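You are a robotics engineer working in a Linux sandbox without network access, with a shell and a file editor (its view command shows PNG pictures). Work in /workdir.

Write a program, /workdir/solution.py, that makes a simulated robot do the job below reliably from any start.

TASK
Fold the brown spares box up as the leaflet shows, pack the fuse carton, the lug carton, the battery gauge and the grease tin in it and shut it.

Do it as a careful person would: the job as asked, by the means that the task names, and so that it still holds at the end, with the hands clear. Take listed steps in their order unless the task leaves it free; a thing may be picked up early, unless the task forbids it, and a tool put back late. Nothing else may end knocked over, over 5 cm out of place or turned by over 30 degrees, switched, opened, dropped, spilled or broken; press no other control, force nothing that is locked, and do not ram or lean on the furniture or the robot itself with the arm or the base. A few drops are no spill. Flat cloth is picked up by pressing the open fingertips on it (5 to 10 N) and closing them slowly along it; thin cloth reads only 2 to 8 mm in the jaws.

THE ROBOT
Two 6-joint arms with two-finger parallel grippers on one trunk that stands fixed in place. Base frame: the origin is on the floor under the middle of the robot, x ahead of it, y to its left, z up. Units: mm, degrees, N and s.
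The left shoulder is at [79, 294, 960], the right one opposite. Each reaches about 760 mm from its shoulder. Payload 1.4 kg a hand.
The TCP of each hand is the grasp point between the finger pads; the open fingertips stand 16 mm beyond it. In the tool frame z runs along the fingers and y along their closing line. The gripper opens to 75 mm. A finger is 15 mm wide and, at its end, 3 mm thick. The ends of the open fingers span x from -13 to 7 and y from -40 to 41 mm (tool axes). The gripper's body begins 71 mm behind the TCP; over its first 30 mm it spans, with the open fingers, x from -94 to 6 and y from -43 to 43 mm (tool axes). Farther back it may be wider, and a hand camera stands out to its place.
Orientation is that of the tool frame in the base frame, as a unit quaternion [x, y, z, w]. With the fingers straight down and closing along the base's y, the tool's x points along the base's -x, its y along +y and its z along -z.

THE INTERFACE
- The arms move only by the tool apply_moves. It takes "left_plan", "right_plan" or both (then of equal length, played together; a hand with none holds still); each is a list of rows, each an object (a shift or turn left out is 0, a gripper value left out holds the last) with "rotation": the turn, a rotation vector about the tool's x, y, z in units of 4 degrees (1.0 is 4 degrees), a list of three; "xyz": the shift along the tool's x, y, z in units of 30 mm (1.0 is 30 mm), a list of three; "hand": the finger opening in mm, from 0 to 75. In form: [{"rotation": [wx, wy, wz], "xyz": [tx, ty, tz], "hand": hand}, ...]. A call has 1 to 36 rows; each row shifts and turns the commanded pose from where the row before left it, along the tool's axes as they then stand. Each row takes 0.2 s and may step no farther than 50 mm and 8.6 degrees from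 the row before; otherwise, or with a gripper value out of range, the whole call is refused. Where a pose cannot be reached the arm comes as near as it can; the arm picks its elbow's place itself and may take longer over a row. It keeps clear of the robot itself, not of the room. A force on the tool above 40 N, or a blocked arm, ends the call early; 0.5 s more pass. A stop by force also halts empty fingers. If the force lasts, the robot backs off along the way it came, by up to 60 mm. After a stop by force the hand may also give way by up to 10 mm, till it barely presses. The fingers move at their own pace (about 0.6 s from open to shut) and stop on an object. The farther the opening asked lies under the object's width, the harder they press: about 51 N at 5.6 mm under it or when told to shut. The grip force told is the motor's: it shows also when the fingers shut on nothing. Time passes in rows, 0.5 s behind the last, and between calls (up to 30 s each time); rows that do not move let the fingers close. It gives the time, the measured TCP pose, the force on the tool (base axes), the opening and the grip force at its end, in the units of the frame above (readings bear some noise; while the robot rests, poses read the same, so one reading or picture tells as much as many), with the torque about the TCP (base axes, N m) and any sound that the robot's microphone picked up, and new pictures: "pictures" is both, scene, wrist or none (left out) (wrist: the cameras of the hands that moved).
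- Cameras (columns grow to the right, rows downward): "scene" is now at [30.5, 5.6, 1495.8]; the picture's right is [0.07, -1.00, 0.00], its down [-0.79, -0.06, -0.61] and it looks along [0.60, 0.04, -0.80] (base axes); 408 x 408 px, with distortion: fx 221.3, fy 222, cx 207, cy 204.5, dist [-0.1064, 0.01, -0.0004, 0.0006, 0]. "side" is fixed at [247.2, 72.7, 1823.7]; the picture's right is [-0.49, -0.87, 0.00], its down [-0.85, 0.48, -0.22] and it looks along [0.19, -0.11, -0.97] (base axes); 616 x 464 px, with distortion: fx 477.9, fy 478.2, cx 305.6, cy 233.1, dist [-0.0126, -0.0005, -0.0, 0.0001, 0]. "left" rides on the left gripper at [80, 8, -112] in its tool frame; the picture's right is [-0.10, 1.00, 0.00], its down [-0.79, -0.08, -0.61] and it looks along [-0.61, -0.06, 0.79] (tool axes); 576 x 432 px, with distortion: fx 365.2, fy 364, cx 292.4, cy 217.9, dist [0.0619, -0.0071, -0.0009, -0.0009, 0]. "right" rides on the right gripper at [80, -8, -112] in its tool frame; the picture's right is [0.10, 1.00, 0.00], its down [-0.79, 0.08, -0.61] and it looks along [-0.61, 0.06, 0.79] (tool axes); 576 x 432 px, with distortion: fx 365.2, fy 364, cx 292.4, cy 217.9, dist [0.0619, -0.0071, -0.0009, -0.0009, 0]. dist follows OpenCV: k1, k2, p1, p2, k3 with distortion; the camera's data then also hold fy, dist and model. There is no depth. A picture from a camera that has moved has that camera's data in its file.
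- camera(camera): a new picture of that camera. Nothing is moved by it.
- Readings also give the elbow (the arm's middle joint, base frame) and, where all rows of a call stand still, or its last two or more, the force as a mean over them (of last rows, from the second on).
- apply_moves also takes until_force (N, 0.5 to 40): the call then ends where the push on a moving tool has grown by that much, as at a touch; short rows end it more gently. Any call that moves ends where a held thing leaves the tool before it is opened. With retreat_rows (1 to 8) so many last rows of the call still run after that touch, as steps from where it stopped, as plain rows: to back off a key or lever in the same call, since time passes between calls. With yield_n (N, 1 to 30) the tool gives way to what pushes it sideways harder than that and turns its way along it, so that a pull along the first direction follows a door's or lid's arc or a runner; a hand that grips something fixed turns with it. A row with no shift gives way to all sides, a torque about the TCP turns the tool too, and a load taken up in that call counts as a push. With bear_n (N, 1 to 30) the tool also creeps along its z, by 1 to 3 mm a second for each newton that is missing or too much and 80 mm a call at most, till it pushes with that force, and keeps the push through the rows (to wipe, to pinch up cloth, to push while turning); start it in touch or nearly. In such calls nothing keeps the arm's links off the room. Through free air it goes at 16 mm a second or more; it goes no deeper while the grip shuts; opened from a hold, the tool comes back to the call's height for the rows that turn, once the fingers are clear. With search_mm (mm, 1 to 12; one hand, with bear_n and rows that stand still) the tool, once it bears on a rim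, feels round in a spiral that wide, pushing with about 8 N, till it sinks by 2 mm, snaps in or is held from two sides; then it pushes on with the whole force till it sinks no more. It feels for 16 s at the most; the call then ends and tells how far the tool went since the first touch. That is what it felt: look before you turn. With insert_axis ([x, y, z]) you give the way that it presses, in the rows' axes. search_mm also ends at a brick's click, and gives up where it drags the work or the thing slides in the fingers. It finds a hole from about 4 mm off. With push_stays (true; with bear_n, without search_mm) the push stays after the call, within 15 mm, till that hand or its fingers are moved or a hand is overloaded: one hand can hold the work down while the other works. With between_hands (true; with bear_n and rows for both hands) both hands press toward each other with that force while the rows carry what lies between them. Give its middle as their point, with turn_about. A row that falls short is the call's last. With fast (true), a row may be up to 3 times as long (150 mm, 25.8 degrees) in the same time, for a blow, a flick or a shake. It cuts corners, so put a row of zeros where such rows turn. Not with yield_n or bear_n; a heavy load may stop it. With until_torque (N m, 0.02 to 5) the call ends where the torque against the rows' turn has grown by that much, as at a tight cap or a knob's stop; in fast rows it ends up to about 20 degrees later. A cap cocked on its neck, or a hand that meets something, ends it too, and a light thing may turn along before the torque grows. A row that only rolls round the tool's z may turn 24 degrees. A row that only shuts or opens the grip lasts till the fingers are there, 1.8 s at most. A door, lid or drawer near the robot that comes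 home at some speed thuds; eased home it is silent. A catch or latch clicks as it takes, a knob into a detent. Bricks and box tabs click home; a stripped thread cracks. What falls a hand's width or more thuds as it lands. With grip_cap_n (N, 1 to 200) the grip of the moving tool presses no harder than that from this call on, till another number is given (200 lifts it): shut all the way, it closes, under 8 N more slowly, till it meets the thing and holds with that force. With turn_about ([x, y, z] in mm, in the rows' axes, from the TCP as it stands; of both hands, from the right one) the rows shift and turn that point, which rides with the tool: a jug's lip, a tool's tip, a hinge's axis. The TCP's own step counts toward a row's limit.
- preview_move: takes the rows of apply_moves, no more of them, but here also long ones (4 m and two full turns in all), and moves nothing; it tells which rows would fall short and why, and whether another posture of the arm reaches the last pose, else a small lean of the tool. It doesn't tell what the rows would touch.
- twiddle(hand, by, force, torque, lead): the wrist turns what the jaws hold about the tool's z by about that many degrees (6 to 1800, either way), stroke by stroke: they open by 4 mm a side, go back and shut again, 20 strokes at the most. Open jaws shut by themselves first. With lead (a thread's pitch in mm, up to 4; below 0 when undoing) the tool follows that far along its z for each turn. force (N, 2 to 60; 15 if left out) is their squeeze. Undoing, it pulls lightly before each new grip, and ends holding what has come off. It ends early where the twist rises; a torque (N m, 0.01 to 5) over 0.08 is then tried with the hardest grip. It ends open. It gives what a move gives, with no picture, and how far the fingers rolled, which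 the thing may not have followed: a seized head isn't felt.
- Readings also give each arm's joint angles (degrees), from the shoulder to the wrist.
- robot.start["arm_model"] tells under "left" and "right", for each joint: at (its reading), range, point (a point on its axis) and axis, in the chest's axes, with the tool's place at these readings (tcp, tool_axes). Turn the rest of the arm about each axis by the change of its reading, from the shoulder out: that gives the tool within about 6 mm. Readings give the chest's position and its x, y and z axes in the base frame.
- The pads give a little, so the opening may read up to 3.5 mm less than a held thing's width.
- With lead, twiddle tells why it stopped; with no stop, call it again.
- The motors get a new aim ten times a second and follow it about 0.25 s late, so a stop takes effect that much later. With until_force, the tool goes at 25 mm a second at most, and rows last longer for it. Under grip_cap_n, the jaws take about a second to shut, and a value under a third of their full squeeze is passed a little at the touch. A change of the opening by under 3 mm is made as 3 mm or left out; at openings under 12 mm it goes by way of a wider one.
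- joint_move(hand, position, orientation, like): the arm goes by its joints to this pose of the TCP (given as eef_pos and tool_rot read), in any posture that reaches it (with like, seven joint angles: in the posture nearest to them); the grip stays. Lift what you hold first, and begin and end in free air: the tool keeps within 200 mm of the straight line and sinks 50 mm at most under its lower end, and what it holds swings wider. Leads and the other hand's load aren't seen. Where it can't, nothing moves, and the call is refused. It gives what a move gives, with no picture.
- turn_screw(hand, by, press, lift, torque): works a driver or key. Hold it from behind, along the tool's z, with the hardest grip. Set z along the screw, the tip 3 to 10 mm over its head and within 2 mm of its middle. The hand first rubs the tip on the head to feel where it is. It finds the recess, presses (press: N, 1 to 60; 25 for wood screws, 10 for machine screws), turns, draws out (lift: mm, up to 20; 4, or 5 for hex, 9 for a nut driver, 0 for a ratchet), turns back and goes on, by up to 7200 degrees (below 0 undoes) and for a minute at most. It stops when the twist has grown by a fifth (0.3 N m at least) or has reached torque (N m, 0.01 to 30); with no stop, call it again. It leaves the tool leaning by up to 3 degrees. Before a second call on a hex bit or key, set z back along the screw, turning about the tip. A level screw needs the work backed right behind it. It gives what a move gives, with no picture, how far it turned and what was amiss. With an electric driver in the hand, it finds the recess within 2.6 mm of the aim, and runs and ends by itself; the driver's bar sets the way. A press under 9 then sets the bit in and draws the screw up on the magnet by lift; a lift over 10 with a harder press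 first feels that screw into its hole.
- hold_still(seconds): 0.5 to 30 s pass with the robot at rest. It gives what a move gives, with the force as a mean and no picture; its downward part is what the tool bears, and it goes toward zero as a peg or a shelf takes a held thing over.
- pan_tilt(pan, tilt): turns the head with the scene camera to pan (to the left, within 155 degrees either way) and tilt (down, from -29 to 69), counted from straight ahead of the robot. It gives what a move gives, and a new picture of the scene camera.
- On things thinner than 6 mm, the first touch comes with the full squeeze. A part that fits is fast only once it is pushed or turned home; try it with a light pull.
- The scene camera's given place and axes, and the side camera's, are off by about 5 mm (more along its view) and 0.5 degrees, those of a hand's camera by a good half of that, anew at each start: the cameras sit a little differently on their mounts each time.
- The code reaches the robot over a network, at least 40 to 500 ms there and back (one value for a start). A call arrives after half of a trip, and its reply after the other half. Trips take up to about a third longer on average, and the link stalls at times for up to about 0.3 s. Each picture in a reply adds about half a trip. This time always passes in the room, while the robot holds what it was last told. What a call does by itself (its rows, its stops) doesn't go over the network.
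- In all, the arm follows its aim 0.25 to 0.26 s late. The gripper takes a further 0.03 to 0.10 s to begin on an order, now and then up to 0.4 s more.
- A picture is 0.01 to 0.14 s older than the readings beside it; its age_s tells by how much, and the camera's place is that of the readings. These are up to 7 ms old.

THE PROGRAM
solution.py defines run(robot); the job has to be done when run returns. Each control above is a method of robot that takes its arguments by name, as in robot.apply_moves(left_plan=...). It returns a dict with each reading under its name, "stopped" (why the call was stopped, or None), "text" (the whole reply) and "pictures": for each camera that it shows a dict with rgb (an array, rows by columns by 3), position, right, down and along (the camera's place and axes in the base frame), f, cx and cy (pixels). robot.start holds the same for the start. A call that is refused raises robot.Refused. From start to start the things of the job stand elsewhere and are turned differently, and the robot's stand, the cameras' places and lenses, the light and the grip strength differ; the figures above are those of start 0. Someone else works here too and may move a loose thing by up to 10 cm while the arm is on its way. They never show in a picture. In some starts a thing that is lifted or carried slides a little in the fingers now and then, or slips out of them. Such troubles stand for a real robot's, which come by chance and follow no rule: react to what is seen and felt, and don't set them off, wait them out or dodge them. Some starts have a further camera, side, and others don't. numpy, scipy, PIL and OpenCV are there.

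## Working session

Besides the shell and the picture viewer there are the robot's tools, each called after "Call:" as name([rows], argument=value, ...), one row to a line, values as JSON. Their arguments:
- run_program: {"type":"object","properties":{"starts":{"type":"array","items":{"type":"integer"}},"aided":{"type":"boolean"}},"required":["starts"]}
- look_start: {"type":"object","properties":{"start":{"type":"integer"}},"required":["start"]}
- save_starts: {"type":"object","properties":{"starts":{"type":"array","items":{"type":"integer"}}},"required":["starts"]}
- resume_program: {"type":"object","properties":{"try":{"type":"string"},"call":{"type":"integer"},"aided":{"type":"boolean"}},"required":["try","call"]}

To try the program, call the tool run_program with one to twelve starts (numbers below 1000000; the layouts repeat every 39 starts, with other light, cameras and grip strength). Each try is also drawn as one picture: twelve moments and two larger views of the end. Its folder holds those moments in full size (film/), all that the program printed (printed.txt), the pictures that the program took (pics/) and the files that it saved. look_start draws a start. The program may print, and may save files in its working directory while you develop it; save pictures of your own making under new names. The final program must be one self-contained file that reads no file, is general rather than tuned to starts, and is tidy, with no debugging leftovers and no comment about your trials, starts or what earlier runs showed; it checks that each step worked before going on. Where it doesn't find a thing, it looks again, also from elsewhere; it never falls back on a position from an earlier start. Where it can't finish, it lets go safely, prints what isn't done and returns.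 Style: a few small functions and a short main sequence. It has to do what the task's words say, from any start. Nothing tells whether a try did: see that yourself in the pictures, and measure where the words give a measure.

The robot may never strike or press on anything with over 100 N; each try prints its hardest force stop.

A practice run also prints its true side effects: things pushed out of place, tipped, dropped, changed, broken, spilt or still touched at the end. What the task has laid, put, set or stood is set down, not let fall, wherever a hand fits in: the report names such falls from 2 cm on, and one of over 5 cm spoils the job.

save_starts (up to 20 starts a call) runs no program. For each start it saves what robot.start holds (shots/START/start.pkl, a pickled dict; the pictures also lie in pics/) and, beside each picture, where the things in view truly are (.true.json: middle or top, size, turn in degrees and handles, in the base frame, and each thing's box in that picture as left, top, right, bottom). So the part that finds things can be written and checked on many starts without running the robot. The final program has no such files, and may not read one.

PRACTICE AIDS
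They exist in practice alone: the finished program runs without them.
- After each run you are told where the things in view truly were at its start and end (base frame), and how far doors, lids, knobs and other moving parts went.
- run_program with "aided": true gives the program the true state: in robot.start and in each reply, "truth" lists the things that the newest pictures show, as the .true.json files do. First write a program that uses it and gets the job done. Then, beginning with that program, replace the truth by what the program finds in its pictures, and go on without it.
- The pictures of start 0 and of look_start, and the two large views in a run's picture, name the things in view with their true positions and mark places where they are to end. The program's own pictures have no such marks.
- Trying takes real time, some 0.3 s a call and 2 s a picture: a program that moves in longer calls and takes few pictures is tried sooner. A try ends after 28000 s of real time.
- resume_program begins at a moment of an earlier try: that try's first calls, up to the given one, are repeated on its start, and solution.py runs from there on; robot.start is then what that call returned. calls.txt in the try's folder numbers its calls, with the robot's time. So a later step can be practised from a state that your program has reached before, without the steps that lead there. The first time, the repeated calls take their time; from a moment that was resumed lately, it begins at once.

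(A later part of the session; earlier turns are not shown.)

```bash
cd /workdir && cat src/f_plan.py src/g_move.py src/i_fold.py
```

```text
# ---------------------------------------------------------------- planning: which arm, which way, and where the box has to lie

PRESS_TILTS, PRESS_TURNS = map(np.array, zip(*(
    (tilt, frame(turned(az * EZ) @ vec(sind(tilt), 0, -cosd(tilt)), turned(roll * EZ) @ EX))
    for tilt in (0, 15, 30, 45) for az in range(0, 360, 45 if tilt else 360) for roll in range(0, 360, 45))))
ENOUGH, AMPLE = 5, 18


class Task:
    """One thing to do to the box. Its ways are (cost, way); path gives a way's key steps; result, the angles after it."""
    touches, after, hold, held, result, tried, tries, finished = (), (), 0, None, {}, (), 4, False

    def ready(self):
        return all(task.finished for task in self.after)

    def costs(self):
        """What each arm and way costs; one that was tried before costs more."""
        return np.array([[cost + 4 * self.tried.count((i, k)) for k, (cost, _) in enumerate(self.ways)] for i in (0, 1)])

    def swept(self, box):
        """The box as it comes nearest to the hand that holds it down."""
        return box

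    def limits(self, world, places):
        """The most room that each place, arm and way can have, for the sake of what else is to be done."""
        return 30

    def footing(self, way):
        """Points of the box frame that have to lie on the table."""
        return [(0, 0)]


def arm_room(world, arm, steps, hand=HAND_OUTLINE, items=None):
    """How far an arm keeps from its joints' limits, its trunk, the other arm and the things on the table at each step."""
    balls, items = arm.balls(steps, hand), world.item_balls() if items is None else items
    low = np.where(balls[..., 3] > 14, balls[..., 2] - balls[..., 3] - (balls[..., 3] > 25) * 15, np.inf).min(-1)
    aims, spring = arm.aims(steps), arm.load(steps) / STIFFNESS
    give = norm(chain(arm.root, arm.angles(steps) + spring)[0] - steps.p)
    return least(2 * joint_margin(aims) + 2, 2 * joint_margin(aims - spring) + 4, (118 - give) / 2.5, trunk_gap(balls) - 18,
                 trunk_gap(arm_balls(chain(ROOTS[arm.side], aims), steps.opening, hand)) - 12,
                 3 * (low - TABLE) + 3, world.table.leaflet_gap(balls) - 10, 2 * gap(balls, items) + 10,
                 gap(balls, world.other(arm).parked) - 30, 30)


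def placed(places, points, free=False):
    """Box frame points, or free vectors, for each of many places (x, y, yaw) of the box."""
    moved = np.einsum('pij,...j->p...i', turned(places[:, 2:] * EZ), points)
    return moved if free else moved + (places * (1, 1, 0)).reshape((-1,) + (1,) * (points.ndim - 1) + (3,))


def unplaced(places, balls):
    """Each place's set of balls in the frame of the box that lies there."""
    return with_radii((balls[..., :3] - (places * (1, 1, 0))[:, None]) @ turned(places[:, 2:] * EZ), balls[..., 3])


def way_rooms(world, task, places):
    """The room that each place, arm and way leaves for a task."""
    box, ready = world.box.moved(0, 0, 0), task.ready()
    steps = stack([stack(task.path(box, way)) for _, way in task.ways])
    fixed = 3 * box.gap(hand_balls(*steps.parts[:3]), task.touches).min(-1) + 12 if ready else 30
    footing = placed(places, np.array([[(x, y, 0) for x, y in task.footing(way)] for _, way in task.ways]))
    fixed = np.minimum(fixed, footing[..., 0].min(-1) - world.table.edge)
    steps = Step(placed(places, steps.p), placed(places, steps.R.swapaxes(-1, -2), True).swapaxes(-1, -2),
                 np.broadcast_to(steps.opening, (len(places),) + steps.opening.shape),
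                 placed(places, steps.force, True), placed(places, steps.moment, True))
    rooms = np.full((len(places), 2, len(task.ways)), -99.)
    for i, arm in enumerate(world.arms):
        near = np.nonzero((fixed > 0) & (joint_margin(arm.angles(steps)).min(-1) > -3))
        if len(near[0]):
            wrist = arm.balls(steps[near], HAND_OUTLINE)[:, :, len(HAND_OUTLINE):].reshape(len(near[0]), -1, 4)
            rooms[:, i][near] = least(fixed[near], arm_room(world, arm, steps[near]).min(-1),
                                      2 * box.gap(unplaced(places[near[0]], wrist), box.flat()))
    return np.minimum(rooms, task.limits(world, places))


def presses(world, arm, box, tips, force, items=None):
    """Steps with which a shut hand can press on these points, their room and their cost."""
    spot, turn = np.indices((len(tips), len(PRESS_TURNS))).reshape(2, -1)
    R, force = PRESS_TURNS[turn], np.tile(-force * EZ, (len(spot), 1))
    steps = Step(tips[spot] - R @ TIP, R, 0. * spot, force, cross(R @ TIP, force) / 1000)
    near = (joint_margin(arm.angles(steps)) > 0) & (tips[spot, 0] > world.table.edge + 12)
    steps, cost = steps[near], (.15 * PRESS_TILTS[turn] + .5 * spot)[near]
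    return steps, least(arm_room(world, arm, steps, items=items), arm_room(world, arm, steps.but(60 * EZ), items=items),
                        2 * box.gap(arm.balls(steps)[:, ::2], box.flat())), cost


def apart(arm, steps, other, other_steps):
    """The room between two arms, as they stand and as they are aimed."""
    return np.minimum(gap(arm.balls(steps), other.balls(other_steps)) - 12,
                      gap(arm.aimed_balls(steps), other.aimed_balls(other_steps)) - 20)


def best_hold(world, box, task, arm, way):
    """The best step for the other hand to hold the box down with, and its room."""
    holder, path = world.other(arm), stack(task.path(box, way)[:task.held])
    swept = task.swept(box)
    steps, room, cost = presses(world, holder, swept, box.spots(task.holds(way)), task.hold)
    room = np.minimum(room, gap(holder.balls(steps, HAND_OUTLINE), arm.balls(path, HAND_OUTLINE)) - 25)
    best = np.argsort(cost - room)[:25]
    if not len(best):
        return None, -99
    room = least(room[best], apart(holder, steps[best], arm, path), 2 * swept.gap(holder.balls(steps[best]), box.flat()))
    if task.held:
        room = least(room, *(apart(holder, steps[best].back(d), arm, path[-1:]) for d in (0, 55)))
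    k = np.argmax(room - cost[best] * (room > ENOUGH))
    return steps[best[k]], room[k]


def best_plan(world, box, task, need):
    """The numbers of the arm and the way, and the other hand's hold, to do a task where this box lies; or None."""
    rooms = way_rooms(world, task, vec(*box.place)[None])[0]
    order = np.argsort((task.costs() - rooms).ravel())
    for i, k in [ik for ik in zip(*np.unravel_index(order, rooms.shape)) if rooms[ik] >= need][:4]:
        hold, room = best_hold(world, box, task, world.arms[i], task.ways[k][1]) if task.hold else (None, need)
        if room >= need:
            return i, k, hold


def lying_room(world, places):
    """For places of the box: the room to the leaflet, to the table's edge and the trunk, and to each loose item."""
    box = world.box.moved(0, 0, 0)
    corners = placed(places, box.corners())
    weight = placed(places, np.average([box.outline(n).mean(0) for n in PANELS], 0, [AREAS[n] for n in PANELS]))
    firm = least(weight[:, 0] - 45, places[:, 0] - 55) - world.table.edge
    clear = np.minimum(norm(corners[..., :2]).min(-1) - 130, trunk_gap(with_radii(corners, 20)))
    return (world.table.leaflet_gap(with_radii(corners, 25)), np.minimum(firm, clear),
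            box.gap(unplaced(places, world.item_balls())[:, :, None]))


def slide_length(start, places):
    change = places - start
    return np.hypot(norm(change[..., :2]), 4 * wrap(change[..., 2]))


def open_places(world):
    """Places where the box can lie, and how many ways each leaves to take it by a side."""
    box, edge, shift = world.box, world.table.edge, world.rng.uniform(0, 1, 2) * (20, 40)
    places = np.array(list(itertools.product(np.arange(max(edge + 55, 250), min(edge + 340, 620), 20) + shift[0],
                                             np.arange(-320, 300, 40) + shift[1],
                                             box.yaw + (np.arange(0, 360, 15) if box.handles() else ZERO[:1]))))
    places = places[np.minimum(*lying_room(world, places)[:2]) > 0]
    grips = [(way_rooms(world, Handle(name), places) > ENOUGH + 6).sum((1, 2)) for name in box.handles()]
    grips = sum(grips) if grips else np.full(len(places), 9)
    return places[grips > 0], grips[grips > 0]


class Routes:
    """The shortest ways to slide the box to the open places, round loose items where that can be done."""

    def __init__(self, world):
        places, grips = open_places(world)
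        self.places = np.vstack([world.box.place, *world.heading, places])
        steps, self.items = slide_length(self.places[:, None], self.places), lying_room(world, self.places)[2]
        tolls = 4 * (self.items < 0).sum(1) + np.r_[[1] * (1 + len(world.heading)), 1 + 3 / grips]
        near = steps < 95
        near[0] = steps[0] < np.sort(steps[0])[:8][-1] + 40
        self.far, self.previous = dijkstra((steps + 1) * tolls * near, indices=0, return_predecessors=True)

    def path(self, k):
        """The box's places on the way to the k-th."""
        stops = [k]
        while stops[-1] > 0:
            stops.append(self.previous[stops[-1]])
        stops = self.places[stops[::-1]]
        stops[:, 2] = np.unwrap(stops[:, 2], period=360)
        gone = np.r_[0, slide_length(stops[:-1], stops[1:]).cumsum()]
        path = np.transpose([np.interp(np.linspace(0, gone[-1], int(gone[-1] / 35) + 3), gone, part) for part in stops.T])
        for _ in range(2):
            path[1:-1] = (path[:-2] + path[1:-1] + path[2:]) / 3
        return path


def good_places(world, tasks, routes):
    """The numbers of the places where a task that is due can be done, those that suit most tasks first."""
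    box, places = world.box, routes.places
    rooms = np.array([way_rooms(world, task, places).max((1, 2)) for task in tasks])
    ready = np.array([task.ready() for task in tasks])
    score = np.where(ready, 1, .4) @ np.interp(rooms, (ENOUGH, AMPLE, 30), (0, 1, 1.1))
    score -= 1.2 * (routes.items < 40).sum(1) + np.minimum(routes.far, 9000) / 650
    for need, count in ((AMPLE, 25), (ENOUGH + 4, 120)):
        fresh = (rooms[ready] >= need).any(0) & (routes.far > 0) & (routes.far < np.inf)
        for _ in range(min(count, fresh.sum())):
            k = np.argmax(score + 99 * fresh)
            if fresh[k] and any(best_plan(world, box.moved(*places[k]), task, need * .7)
                                for task, room in zip(tasks, rooms[:, k]) if room >= need and task.ready()):
                yield k
                fresh &= slide_length(places[k], places) > 110
            fresh[k] = False
# ---------------------------------------------------------------- moving the arms and the box

def route(world, arm, goal, wide):
    """Steps through free air to a goal, keeping wider of the box by so much."""
    other, start, end = world.other(arm), arm.angles(arm.step), arm.angles(goal)
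    others = np.vstack([other.balls(other.step), other.aimed_balls(other.step)])
    count = int(abs((end - start) * vec(1, 1, 1, .5, .5, .4)).max() / 4) + 3
    s, rng, best = np.linspace(0, 1, count)[:, None], np.random.default_rng(0), (-99, None)
    for tries, spread in ((1, 0), (30, .6), (40, 1.2), (60, 2.2)):
        bends = spread * rng.normal(size=(2, tries, 1, 6)) * vec(8, 8, 8, 12, 12, 25)
        q = start + s * (end - start) + sind(180 * s) * (bends[0] + spread * vec(0, -8, -4, 10, 0, 0))
        q += sind(360 * s) * bends[1] / 2
        openings = np.tile(arm.step.opening + s[:, 0] * (goal.opening - arm.step.opening), (tries, 1))
        steps = Step(*chain(arm.root, q)[:2], openings, 0 * q[..., :3], 0 * q[..., :3])
        balls = arm.balls(steps)
        room = least(arm_room(world, arm, steps, HAND), gap(balls, others) - 20, world.box.gap(balls) - 5 - wide,
                     (balls[..., 2] - balls[..., 3]).min(-1) - TABLE - 20 - wide)
        spare = room.min(1) - min(12, room[0, 0] - 2, room[0, -1] - 2)
        if spare.max() > best[0]:
            best = spare.max(), steps[spare.argmax()]
        if best[0] >= 0:
            break
    if best[0] < -10:
        raise Trouble('there is no free way for the %s arm' % arm.side)
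    return [best[1][i] for i in range(1, count)]


def travel(world, arm, goal, wide=0):
    arm.go(*route(world, arm, goal, wide), pace=32 - .5 * wide)


def approach(world, arm, goal, wide=0):
    """Travel to a place over the box; gives the box as the hand sees it from there."""
    travel(world, arm, goal, wide)
    return world.look(arm)


def park(world, *arms):
    """Bring arms out of the way, and the robot's aim for them back in step with ours."""
    for arm in arms:
        if norm(arm.step.p - arm.home.p) > 10:
            travel(world, arm, arm.home)
        if abs(arm.q - arm.wish).max() > 2:
            arm.read(arm.robot.joint_move(hand=arm.side, position=arm.sent[0].tolist(),
                                          orientation=Rotation.from_matrix(arm.sent[1]).as_quat().tolist()))


def press_down(world, arm, step):
    """Bring a shut hand down on the card."""
    approach(world, arm, step.but(60 * EZ))
    arm.go(step.but(6 * EZ), pace=15)
    arm.go(step.but(), step, pace=4)


def lift_off(arm):
    arm.go(arm.step.but(), arm.step.but(60 * EZ), pace=10)
# ---------------------------------------------------------------- the folds

def crease_line(box, name, along):
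    """A point of a panel's crease, the crease's axis, and the way out from it over the flat blank."""
    parent, hinge, axis, _ = PANELS[name]
    return box.at(*(hinge + along * axis), parent), box.way(*axis, parent), box.way(*cross(EZ, axis), parent)


def astride(out, outer, tilt, roll):
    """Fingers down and closing along out, with this finger outermost; tilted along the crease and rolled about it."""
    return turned(roll * cross(out, EZ)) @ turned(-tilt * out) @ frame(-EZ, outer * cross(EZ, out))


class Pinch(Task):
    """Start a flat panel's fold: one fingertip presses beside the crease, the other's pad rolls the edge up."""
    inset, squeeze, press, roll, ease, learning, tries = 5, 20, 14, 49, 0, .8, 14

    def __init__(self, name, width, goal, shift, after=()):
        self.name, self.width, self.goal, self.after, self.result = name, width, goal, after, {name: goal}
        self.ways = [(.1 * abs(along), (along, outer)) for along in (0, shift, -shift) for outer in (1, -1)]
        self.touches = [n for n in PANELS if name in lineage(n)] + lineage(name)

    def __str__(self):
        return 'lifting the ' + title(self.name)

    def done(self, box):
        return box.angles[self.name] >= self.goal - self.ease * len(self.tried)

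    def step(self, box, way, roll, opening, inset, lift=0, inner=0, outer=0, moment=0):
        along, finger = way
        point, axis, out = crease_line(box, self.name, along)
        tip = point - inset * out + (HALF + lift) * EZ
        step = with_tip(tip, astride(out, finger, 0, roll), opening, -finger)
        return step.pushing(-inner * EZ, tip, moment * axis).pushing(-outer * EZ, step.tip(finger))

    def hover(self, box, way):
        return self.step(box, way, -3, 75, 14, 60)

    def path(self, box, way):
        return [self.hover(box, way), self.step(box, way, -4, self.width + self.inset + 4, self.inset, 0, self.press, 3),
                self.step(box, way, self.roll, self.width, 0, 0, self.press, 0, .25)]

    def footing(self, way):
        point, _, out = crease_line(Box(0, 0, 0), self.name, way[0])
        return [(point + d * out)[:2] for d in (-20, self.width + 10)]

    def do(self, world, arm, way, _):
        box = approach(world, arm, self.hover(world.box, way))
        rest, (point, axis, out) = box.angles[self.name], crease_line(box, self.name, way[0])
        first, span = self.inset + self.learning * arm.creep * (rest < 26), self.width * cosd(rest)
        opening, roll = span + first + 3.5, self.roll if rest < 26 else 30
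        at, level, d, press = partial(self.step, box, way), -np.degrees(np.arcsin(3 / opening)), first, self.press

        def inset():
            return np.clip((point - arm.pose().tip(-way[1])) @ out, -5, 20)
        arm.go(at(level, opening, d, 30), at(level, opening, d, 8), pace=15)
        d += first - inset()
        arm.go(at(level, opening, d, 5), at(level, opening, d), at(level, opening, d, 0, press / 2, press / 2 - 1), pace=4)
        level += turn_of(arm.pose().R @ arm.step.R.T) @ axis
        d, lift = inset(), (arm.pose().tip(-way[1]) - arm.step.tip(-way[1]))[2]
        arm.go(at(level, opening, d, lift, press - 1, 3), pace=4)
        arm.grip = self.squeeze
        arm.go(*[at(level, span - 1.5 + d, d, lift, press - 1, 3)] * 3, pace=3)
        d, width = inset(), arm.width
        if self.learning and rest < 10:
            arm.creep = np.clip(arm.creep + np.clip(span - 1.5 - width, -4, 6), -4, 12)
        arm.go(at(level + 2, width, d, lift, press, 0, .12), at(roll, width, d, lift, press, 0, .25), pace=80)
        print(' w%.0f>%.0f d%.0f>%.0f' % (width, arm.width, d, inset()), end='')
        d = inset()
        arm.go(at(roll / 2, arm.width, d, lift, 8), pace=25)
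        arm.grip = 0
        arm.go(at(roll / 2, opening + 4, d, lift, 2), at(10, opening + 4, d, 20), pace=8)
        arm.go(self.hover(box, way), pace=20)


class TopPinch(Pinch):
    """The fingertip keeps off the narrow wall top, or the inner wall's crease would give; the hand rolls between the ears."""
    inset, squeeze, press, roll, ease, learning = 9, 15, 16, 42, .8, 0

    def __init__(self, ears):
        super().__init__('top', 53.3, 17, 0, ears)
        self.ways, self.touches = [(0, (24, -1)), (0, (-24, 1))], self.touches + [ear.name for ear in ears]


class Twist(Task):
    """Take a panel by its faces and fold it far past square, since the card springs back."""

    def __init__(self, name, goal=0, after=()):
        self.name, self.goal, self.after, self.result = name, goal, after, {name: 87}
        self.touches = [n for n in PANELS if name in lineage(n)]

    def __str__(self):
        return 'folding the ' + title(self.name)

    def done(self, box):
        return box.angles[self.name] >= self.goal - 2.5 * len(self.tried)

    def step(self, box, way, angle, opening, back=0):
        tip, lean, finger = way
        box, z = box.bent({self.name: angle}), turned(lean * EZ) @ cross(PANELS[self.name][2], EZ)
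        R = frame(box.way(*z, self.name), finger * box.way(*cross(EZ, z), self.name))
        return with_tip(box.at(*tip, HALF, self.name) - back * R[:, 2], R, opening)

    def check_grip(self, arm):
        arm.wait()
        if arm.width < .8:
            raise Trouble('the fingers missed the ' + title(self.name))


class Handle(Twist):
    """A raised panel that hinges on one lying on the table; pushing down on the crease keeps that one there."""

    def __init__(self, name, goal=0, after=()):
        super().__init__(name, goal, after)
        _, hinge, axis, outline = PANELS[name]
        self.out = cross(EZ, axis)
        self.width = ((outline - hinge) @ self.out).max()
        depth = max(19, self.width - 27)
        self.ways = [(.1 * abs(lean) + .05 * abs(along), ((hinge + along * axis + depth * self.out)[:2], lean, finger))
                     for along in (0, 30, -30) for lean in (0, 15, -15, 30, -30, 45, -45) for finger in (1, -1)]

    def loaded(self, box, way, angle, moment=0, down=8):
        point, axis, _ = crease_line(box, self.name, 0)
        step = self.step(box, way, angle, 3)
        return step.pushing(-down * EZ, point + axis * ((step.tip() - point) @ axis), moment * axis)

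    def path(self, box, way):
        return [self.step(box, way, 82, 55, 45), self.step(box, way, 82, 55), self.loaded(box, way, 87, 0, 3)]

    def footing(self, way):
        return [way[0] - 20 * self.out[:2]]

    def take(self, world, arm, way):
        box = approach(world, arm, self.step(world.box, way, 82, 55, 45))
        rest, out = box.angles[self.name], crease_line(box, self.name, 0)[2]
        shift = out * max(0, self.width * cosd(rest) - 21) - EZ * np.interp(rest, (35, 60), (7, 0))
        arm.go(*(step.but(shift) for step in Handle.path(self, box, way)[:2]))
        arm.grip = 200
        arm.go(self.loaded(box, way, 87, 0, 3), pace=6)
        self.check_grip(arm)
        return box

    def leave(self, world, arm, way, box):
        arm.grip, world.box = 0, box
        arm.go(self.step(box, way, 89, 55))
        arm.go(self.step(box, way, 85, 55, 45))


class Wall(Handle):
    def __init__(self, name, goal, after, moment, seconds):
        super().__init__(name, goal, after)
        self.turns, self.seconds = ((120, .15), (135, .2), (148, .3), (155, moment)), seconds
        self.result.update({ear: -28 for ear in PANELS if PANELS[ear][0] == name})

    def path(self, box, way):
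        return super().path(box, way)[::2] + [self.loaded(box, way, *turn) for turn in (self.turns[0], self.turns[-1])]

    def footing(self, way):
        return [way[0] - d * self.out[:2] for d in (10, 140)]

    def do(self, world, arm, way, _):
        box = self.take(world, arm, way)
        arm.go(*(self.loaded(box, way, *turn) for turn in self.turns), pace=8)
        world.robot.hold_still(seconds=self.seconds)
        arm.go(self.loaded(box, way, 120, 0, 5), self.loaded(box, way, 90, 0, 3))
        self.leave(world, arm, way, box)


def best_tow(world, tips, shift, items=None):
    """The arm and its step to pull a thing along with a fingertip on one of these points."""
    found = []
    for arm in world.arms:
        steps, room, cost = presses(world, arm, world.box, tips, 7, items)
        room = least(room, *(arm_room(world, arm, steps.but(shift + up * EZ), items=items) for up in (0, 60)))
        found += [(room[k] - cost[k], arm, steps[k]) for k in np.argsort(cost - room)[:1] if room[k] > ENOUGH]
    return max(found, key=lambda option: option[0])[1:] if found else None


def tow(world, arm, step, shift):
    press_down(world, arm, step)
    arm.go(*(step.but(part * shift).pushing(step.force + 3.3 * unit(shift)) for part in (.1, 1)), pace=8)
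    lift_off(arm)
    park(world, arm)


def slide(world, handle, arm, way, path):
    """Slide the box along a path by a raised side."""
    world.before = {handle.name: world.box.angles[handle.name]}
    box = handle.take(world, arm, way).bent({handle.name: max(45, world.before[handle.name])})
    boxes = [box.moved(*p) for p in path + np.linspace(vec(*box.place) - path[0], 0, len(path))]
    drag = .8 + .3 * len(world.packed)
    arm.go(*(handle.loaded(b, way, 89, 0, 1).pushing(drag * unit(b.t - a.t)) for a, b in zip(boxes, boxes[1:])), pace=18)
    handle.leave(world, arm, way, boxes[-1])
    park(world, arm)


def sliding(world, path):
    """A move that takes the box as far along a path as one grip allows, and that part of the path; or None."""
    found = []
    for handle in map(Handle, world.box.handles()):
        rooms, costs = np.minimum.accumulate(way_rooms(world, handle, path)), handle.costs()
        found += [(n + (rooms[n, i, k] - costs[i, k]) / 50, partial(slide, world, handle, world.arms[i], handle.ways[k][1]), n)
                  for n, i, k in np.argwhere(rooms >= ENOUGH) if n > 1]
    if found:
        _, move, n = max(found, key=lambda option: option[0])
        return partial(move, path[:n + 1]), path[:n + 1]
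    for n in range(len(path) - 1, 0, -2):
        shift = (path[n] - path[0]) * (1, 1, 0)
        straight = np.linspace(path[0], path[0] + shift, n + 1)
        if norm(shift) > 20 and np.min(lying_room(world, straight[1:])[:2]) > -15:
            grip = best_tow(world, world.box.spots([(0, 45), (30, 45), (-30, 45)]), shift)
            if grip:
                return partial(tow, world, *grip, shift), straight


class Ear(Twist):
    """An ear of a standing side, taken from above while the other hand holds the box down."""
    hold = 12

    def __init__(self, name, goal, after):
        super().__init__(name, goal, after)
        self.s, self.f = name[1], PANELS[name][2][0]
        self.ways = [(.1 * abs(lean - 10) + 4 * (finger < 0),
                      (vec(138 - 16 * cosd(lean), 112 - 16 * sind(lean)) * (self.s, self.f),
                       self.s * self.f * (lean - 90), self.s * self.f * finger))
                     for finger, leans in ((1, (-15, 0, 15, 30, 45)), (-1, (15, 25, 35, 45))) for lean in leans]

    def path(self, box, way):
        if not self.ready():
            box = box.bent({('side', self.s): 88, self.name: -30})
        rest = box.angles[self.name]
        return [self.step(box, way, *at) for at in ((rest, 30, 40), (rest, 30), (.7 * rest + 46, 3),
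                                                    (.3 * rest + 107, 3), (153, 3), (85, 20, 40))]

    def holds(self, way):
        return [(x, y) for y in (-self.f * 45, 110, 170, -100, 240) for x in (-60 * self.s, 0, 60 * self.s)]

    def do(self, world, arm, way, hold):
        box = approach(world, arm, self.path(world.box, way)[0])
        rest, (point, axis, _) = box.angles[self.name], crease_line(box, self.name, 0)
        lever = (point - hold.tip()) * (1, 1, 0)

        def turning(angle, moment):
            force = 1000 * moment * axis[2] * cross(lever, EZ) / (lever @ lever)
            return self.step(box, way, angle, 3).pushing(force, point, moment * axis)
        arm.go(*self.path(box, way)[:2])
        arm.grip = 200
        arm.go(turning(rest, 0))
        self.check_grip(arm)
        arm.go(*(turning(angle, .08) for angle in np.linspace(rest, 153, 14)[1:]), turning(153, .25), pace=10)
        world.robot.hold_still(seconds=10)
        arm.go(*(turning(angle, 0) for angle in (136, 119, 102, 85)))
        arm.grip = 0
        arm.go(self.step(box, way, 85, 20))
        arm.go(self.step(box, way, 85, 20, 40))
```

```bash
cd /workdir && cat src/j_roll.py
```

```text
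class Push(Task):
    """Push panels up and over with one fingertip, while the other hand holds the base down.

    A row is the fingertip's place (inward from the base's crease, up), the hand's outward lean, its opening,
    and its force (inward, up)."""
    ways = [(.15 * abs(tilt) + .1 * abs(x), (x, outer, tilt))
            for x in (0, 25, -25) for outer in (1, -1) for tilt in (0, 15, -15)]

    def step(self, box, way, inward, up, lean, opening=0, push=0, rise=0):
        x, outer, tilt = way
        out, tip = box.way(0, self.end), box.at(x, self.end * (76.5 - inward), up)
        return with_tip(tip, astride(out, outer, tilt, -lean), opening, -outer).pushing(rise * EZ - push * out, tip)


def slope(angle):
    """A direction (inward, up), counted from straight out over the flat blank."""
    return vec(-cosd(angle), sind(angle))


def springy(rest):
    """By how many degrees a crease gives before it takes a new set."""
    return .56 * rest + 17


def crease_moment(rest, angle):
    """In N mm, for one of the long creases."""
    return 240 * np.clip((angle - rest) / springy(rest), 0, 1)


class Roll(Push):
    """The front wall goes up, and its top and the inner wall over the ears, till the tabs click home."""
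    hold, end, result = 15, -1, {'front': 90, 'top': 81, 'inner': 99, ('front ear', 1): 90, ('front ear', -1): 90}
    touches = 'base', *result
    # the angles of front wall, top and inner wall; the fingertip's depth past the edge, the lean and the opening
    RISE = (12, 0, 0, 18, 25, 0), (30, 0, 0, 19, 25, 0), (50, 0, 0, 19, 22, 10), (70, 0, 0, 18, 18, 30), (86, 0, 0, 17, 14, 44)
    OVER = ((90, 42, 10, 14, 12, 48), (90, 55, 13, 14, 10, 48), (90, 69, 16, 14, 10, 48),
            (89, 84, 18, 13, 8, 48), (88, 90, 31, 12, 4, 44), (88, 90, 48, 11, -2, 44))

    def __init__(self, after):
        self.after = after

    def __str__(self):
        return 'rolling the front wall over'

    def done(self, box):
        return box.angles['front'] > 80 and box.angles['top'] + box.angles['inner'] > 120

    def row(self, rests, front, top, inner, depth, lean, opening):
        knee = 48.2 * slope(front)
        edge = knee + 6.7 * slope(front + top) + 46.6 * slope(front + top + inner)
        face = max(front + top + inner, 99 - lean)
        tip = edge - depth * slope(face) - 3 * slope(face + 90)
        levers = np.array([(-y, x) for x, y in (tip if face > 99 - lean else edge) - np.array([(0, 0), knee])])
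        against_ears = np.interp(top + inner, (85, 120), (40, 0))
        force = np.linalg.solve(-levers, (crease_moment(rests[0], front) + against_ears, crease_moment(rests[1], top)))
        return tip[0], max(4, tip[1] + HALF), lean, opening, *force

    def rows(self, box):
        rests = vec(*(box.angles[name] for name in ('front', 'top', 'inner'))) if self.ready() else vec(0, 19, 0)
        loaded = np.minimum(rests + springy(rests) * (.43 + rests[1] / 90) * vec(.4, 1, .8), 90)
        inward, up = self.row(rests, *np.maximum(rests, (0, 10, 0)), 18, 25, 0)[:2]
        states = [state for state in self.RISE if state[0] > rests[0]] + list(self.OVER)
        return [(inward - 20, up + 45, 25), (inward - 20, up + 6, 25), (inward - 18, up, 25), (inward, up, 25, 0, .7)] + [
            self.row(rests, *np.maximum(state[:3], loaded), *state[3:]) for state in states]

    def path(self, box, way):
        rows = self.rows(box)
        return [self.step(box, way, *row) for row in rows[:1] + rows[:1:-2][::-1] + [(10, 17, -22, 18, 3, -12), (12, 75, 0, 35)]]

    def footing(self, way):
        return [(way[0], y) for y in (-200, 0, 70)]

    def holds(self, way):
        return [(way[0] + x, y) for y in (25, 45) for x in (0, 25, -25)]

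    def do(self, world, arm, way, hold):
        box = approach(world, arm, self.path(world.box, way)[0])
        rows, world.before = self.rows(box), {'front': 51, 'top': 48, 'inner': 8}

        def go(*rows, pace=6):
            """Gives how much too high the fingertip ends."""
            arm.go(*(self.step(box, way, *row) for row in rows), pace=pace)
            rprobe(world, arm, box, way)
            return (arm.pose().tip(-way[1]) - arm.step.tip(-way[1]))[2]
        go(rows[1], pace=15)
        if go(*rows[2:-5]) < -13 or go(*rows[-5:]) > 12:
            world.box = box.bent({'front': 48, 'top': 20, 'inner': 2})
            raise Trouble('the inner wall did not go over the ears')
        arm.clicked = False
        for _ in range(3):
            arm.grip = 50
            go(*[(10, 17, -10, 15, 4, -4)] * 5, pace=4)
            go((10, 17, -10, 15, 3, -12), (10, 17, -22, 18, 3, -12), pace=4)
            for arm.grip in (25, 14):
                go(*[(10, 17, -22, 18, 3, -12)] * 3)
            if arm.clicked:
                world.before = {}
                break
            go((10, 17, -10, 15, 4, -2))
        arm.grip = 0
        go((12, 17, -20, 35))
        go((12, 75, 0, 35), pace=12)


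class Lift(Handle):
    """Raise the lid off the table by its flap."""
    hold = 10

    def __init__(self, after):
        super().__init__('flap', 0, after)
        self.touches, self.result = ['flap'], {'back': 19, 'lid': 0, 'flap': 46}

    def __str__(self):
        return 'raising the lid'

    def done(self, box):
        return box.angles['back'] + box.angles['lid'] > 14

    def raised(self, box, way, angle, force=1.5, flap=60, moment=0):
        box = box.bent({'back': .85 * angle, 'lid': .15 * angle})
        return self.step(box, way, flap, 3).pushing(force * box.way(0, 0, 1, 'lid'), moment=moment * box.way(1, 0))

    def path(self, box, way):
        return super().path(box, way)[::2] + [self.raised(box, way, angle) for angle in (35, 66)]

    def holds(self, way):
        return [(x, y) for y in (30, 0, 55) for x in (0, 45, -45)]

    def do(self, world, arm, way, hold):
        box = self.take(world, arm, way)
        arm.go(*(self.raised(box, way, angle) for angle in np.linspace(6, 66, 11)), pace=10)
        if box.angles['flap'] > 56:
            arm.go(self.raised(box, way, 64, 2.3, 22, -.22), pace=6)
        arm.go(*(self.raised(box, way, angle, 0, 52) for angle in (54, 42, 30)))
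        arm.grip = 0
        arm.go(arm.step.but(opening=55))
        arm.go(arm.step.back(45))


def by_ridge(back, lid, angle, along):
    """A fingertip's place (inward, up) against a face that leaves the ridge of lid and flap at this angle."""
    return vec(0, HALF) + 48.1 * slope(back) + 143 * slope(back + lid) + along * slope(angle) - 3 * slope(angle + 90)


class Raise(Push):
    """Push the lid on till the back wall stands."""
    hold, end, expected, farthest, result = 10, 1, (20, 0), 116, {'back': 40, 'lid': 8}
    touches = 'back', 'lid', 'flap'
    # the lid's angle from the table, and the hand's lean
    STATES = (40, 45), (62, 40), (84, 32), (102, 25), (116, 25)

    def __init__(self, after):
        self.after = after

    def __str__(self):
        return 'raising the back wall'

    def done(self, box):
        return box.angles['back'] > 32

    def rests(self, box):
        return vec(box.angles['back'], box.angles['lid']) if self.ready() else vec(*self.expected)

    def creases(self, box, angle):
        """How the back wall and the lid share an angle when the lid is pushed."""
        rests = self.rests(box)
        gives = springy(rests) * (1, .8)
        back = min(90, angle - rests[1] - gives[1] * np.clip((angle - rests.sum()) / gives.sum(), 0, 1))
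        return back, angle - back

    def row(self, box, angle, lean, force=0):
        """The fingertip 20 mm under the ridge, pushing square to the lid."""
        tip = by_ridge(*self.creases(box, angle), max(angle, 105 - lean), -20)
        return *tip, lean, 0, *force * slope(max(angle, 50) + 90)

    def rows(self, box):
        rest = self.rests(box).sum()
        inward, up, lean = self.row(box, rest, np.interp(rest, *zip(*self.STATES)))[:3]
        return [(inward - 55, up + 30, lean), (inward - 30, up, lean), (inward, up, lean, 0, .7, 0)] + [
            self.row(box, *state, 1.6) for state in self.STATES if state[0] > rest + 8]

    def path(self, box, way):
        return [self.step(box, way, *row) for row in self.rows(box)]

    def swept(self, box):
        return box.bent(dict(zip(('back', 'lid'), self.creases(box, self.farthest))))

    def holds(self, way):
        return [(x, y) for y in (-10, 2, -22) for x in (0, 40, -40)]

    def push(self, world, arm, way):
        box = approach(world, arm, self.path(world.box, way)[0])
        arm.go(*Raise.path(self, box, way), pace=8)
        return box

    def do(self, world, arm, way, hold):
        box = self.push(world, arm, way)
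        arm.go(*(self.step(box, way, *self.row(box, *state)) for state in self.STATES[3:0:-1]))
        arm.go(arm.step.but(box.way(0, 45, 15)))


class Tuck(Push):
    """An upright finger bends the flap of the lowered lid by its edge, till that stands inside the front wall."""
    end, touches, lid, FLAPS = 1, list(PANELS), 152, (30, 60, 74, 86, 97)
    ways = [(.15 * abs(tilt), (0, outer, tilt)) for outer in (1, -1) for tilt in (0, 15, -15, 30, -30)]

    def at(self, box, way, flap):
        flap = max(flap, box.angles['flap'])
        inward, up = by_ridge(89, self.lid - 89, self.lid + flap, 39.4)
        force = .72 * crease_moment(box.angles['flap'], flap) / 39.4 / max(.5, -sind(self.lid + flap))
        return self.step(box, way, inward, max(up - 22, 58), -6, 0, -force)

    def path(self, box, way):
        steps = [self.at(box, way, flap) for flap in self.FLAPS]
        return [steps[0].but(box.way(0, -30, 40)), steps[0].but(box.way(0, -14))] + steps


class Shut(Raise):
    """Bring the lid down with a fingertip on its middle, and press it home while the other hand tucks the flap in."""
    touches = 'back', 'lid', 'flap', 'top', 'inner', 'front', ('wing', 1), ('wing', -1)
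    ways = [way for way in Push.ways if not way[1][0]]
    expected, farthest, held, result, jammed = (40, 7), 125, -5, {'back': 88, 'lid': 93, 'flap': 86}, False
    # the lid's angle, and the force on it (inward, up) that bends its crease from RADIUS off
    DOWN, RADIUS = {116: (3, -1.5), 125: (2.2, -3.5), 140: (1.5, -2.6), Tuck.lid: (1, -2.3)}, 67

    def __str__(self):
        return 'shutting the lid'

    def done(self, box):
        return box.angles['back'] + box.angles['lid'] > 170 and not self.jammed

    def on_lid(self, box, way, angle, push, rise, radius=RADIUS):
        tip = by_ridge(*self.creases(box, angle), angle, radius - 143)
        return self.step(box, way, *tip, np.interp(angle, (125, 155), (25, 38)), 0, push, rise)

    def lowered(self, box, way, angle, radius=RADIUS):
        load = crease_moment(self.rests(box)[1], self.creases(box, angle)[1]) / 240 * self.RADIUS / radius
        return self.on_lid(box, way, angle, *(load * np.interp(angle, list(self.DOWN), f) for f in zip(*self.DOWN.values())), radius)

    def path(self, box, way):
        return super().path(box, way) + [self.lowered(box, way, angle) for angle in self.DOWN] + [
            self.on_lid(box, way, *row) for row in ((Tuck.lid, 5, -7), (174, 5, -13), (182, 2, -16))]

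    def limits(self, world, places):
        return way_rooms(world, Tuck(), places).max(2)[:, ::-1, None]

    def holds(self, way):
        return [(x, y, 19) for y in (-24, -36) for x in (-32, 32, -46, 46)]

    def tucking_way(self, world, arm, anchor):
        tuck, i = Tuck(), world.arms.index(arm)
        near = [apart(arm, stack(tuck.path(world.box, way)), world.other(arm), anchor).min() for _, way in tuck.ways]
        rooms = np.minimum(way_rooms(world, tuck, vec(*world.box.place)[None])[0, i], np.add(near, 12))
        return tuck.ways[np.argmax(rooms - tuck.costs()[i])][1]

    def felt(self, box, arm):
        """The lid's angle by the fingertip on it, and how far that is from the lid's crease."""
        back = self.creases(box, Tuck.lid)[0]
        _, y, z = (arm.pose().tip() - box.bent({'back': back}).at(0, 124.6, HALF, 'back')) @ box.R
        return 180 - np.degrees(np.arctan2(z, -y)), np.clip(np.hypot(y, z), 45, 80)

    def lower(self, world, box, arm, way):
        """Bring the lid to the angle for tucking; the other hand's camera follows the box, which may slide."""
        aim = self.felt(box, arm)[0]
        for _ in range(6):
            world.box = box.bent(dict(zip(('back', 'lid'), self.creases(box, self.felt(box, arm)[0]))))
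            box = box.moved(*world.look(world.other(arm)).place)
            angle, radius = self.felt(box, arm)
            probe(world, arm, box, way[1], world.other(arm), vec(angle, radius))
            if abs(angle - Tuck.lid) < 4:
                break
            aim = min(aim + min(15, Tuck.lid - angle), 166)
            arm.go(self.lowered(box, way, aim, radius), pace=6)
        return box, radius

    def tuck(self, box, arm, way, radius, helper, steps):
        """The hands squeeze lid and flap together, and the lid goes down; gives whether the flap's edge went in."""
        trim, start, lag = ZERO, arm.step, arm.pose().tip() - arm.step.tip()

        def squeeze(step, lid, down, further=0):
            force = (step.force + .17 * trim) @ box.R[:, 1]
            play({arm: [lid.but().pushing(box.way(0, -1 - .7 * force, -min(17, down * self.RADIUS / radius + .7 * force)))],
                  helper: [step.but(trim).pushing(step.force + .4 * min(6, down - 3) * EZ)]}, 4)
            slid, high = ((arm.pose().tip() - arm.step.tip() - lag) @ box.R)[1:]
            short = (step.tip() - helper.pose().tip()) @ box.R + (further + slid - np.clip(slid, -2, 3)) * EY
            probe(WORLD, arm, box, way[1], helper, np.r_[short, slid, high, force])
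            return short, high
        helper.go(*steps[1:3], pace=8)
        for step in steps[3:]:
            trim = trim - (trim @ box.R[:, 1]) * box.R[:, 1] / 2
            for _ in range(6):
                short, _ = squeeze(step, start, 2.3)
                enough = short[1] < (2 if step is steps[-1] else 7)
                trim = trim + box.way(0, np.clip(short[1], -5, 7 * (not enough)), np.clip(short[2], -5, 5))
                if enough:
                    break
        for k in range(7):
            short, high = squeeze(step, self.on_lid(box, way, 174, 0, 0, radius), 9 + k * .7, k)
            if high < 6 * radius / self.RADIUS:
                play({arm: [self.on_lid(box, way, 174, 2, -10, radius)], helper: [helper.step.but(box.way(0, -8, 4))]}, 5)
                return True
            trim = trim + box.way(0, np.clip(short[1] + 1.2, 0, 6))
        play({arm: [start], helper: [step]}, 4)
        helper.go(*steps[-2:0:-1], pace=8)
        return False

    def do(self, world, arm, way, hold):
        globals()['WORLD'] = world
        box, helper = self.push(world, arm, way), world.other(arm)
        arm.go(*(self.lowered(box, way, angle) for angle in (116, 125)), pace=6)
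        helper.go(helper.step.but(), pace=4)
        helper.go(helper.step.back(55))
        world.box = self.swept(box)
        helper_way = self.tucking_way(world, helper, self.path(box, way)[-3])
        travel(world, helper, Tuck().path(box, helper_way)[0])
        for _ in range(2):
            box, radius = self.lower(world, box, arm, way)
            steps = Tuck().path(box, helper_way)
            inside = self.tuck(box, arm, way, radius, helper, steps)
            helper.go(steps[0])
            if inside:
                break
        else:
            park(world, helper)
            arm.go(*(self.lowered(box, way, angle, radius).but() for angle in (140, 125, 116)), pace=8)
            world.box = box.bent({'back': 50, 'lid': 35})
            raise Trouble('the flap did not go in')
        arm.go(*[self.on_lid(box, way, 182, 2, -16, radius)] * 4, pace=4)
        probe(world, arm, box, way[1], helper, vec(*self.felt(box, arm)))
        if self.felt(box, arm)[0] < 174:
            self.jammed, self.tries = True, 0
        park(world, helper)
        lift_off(arm)
```

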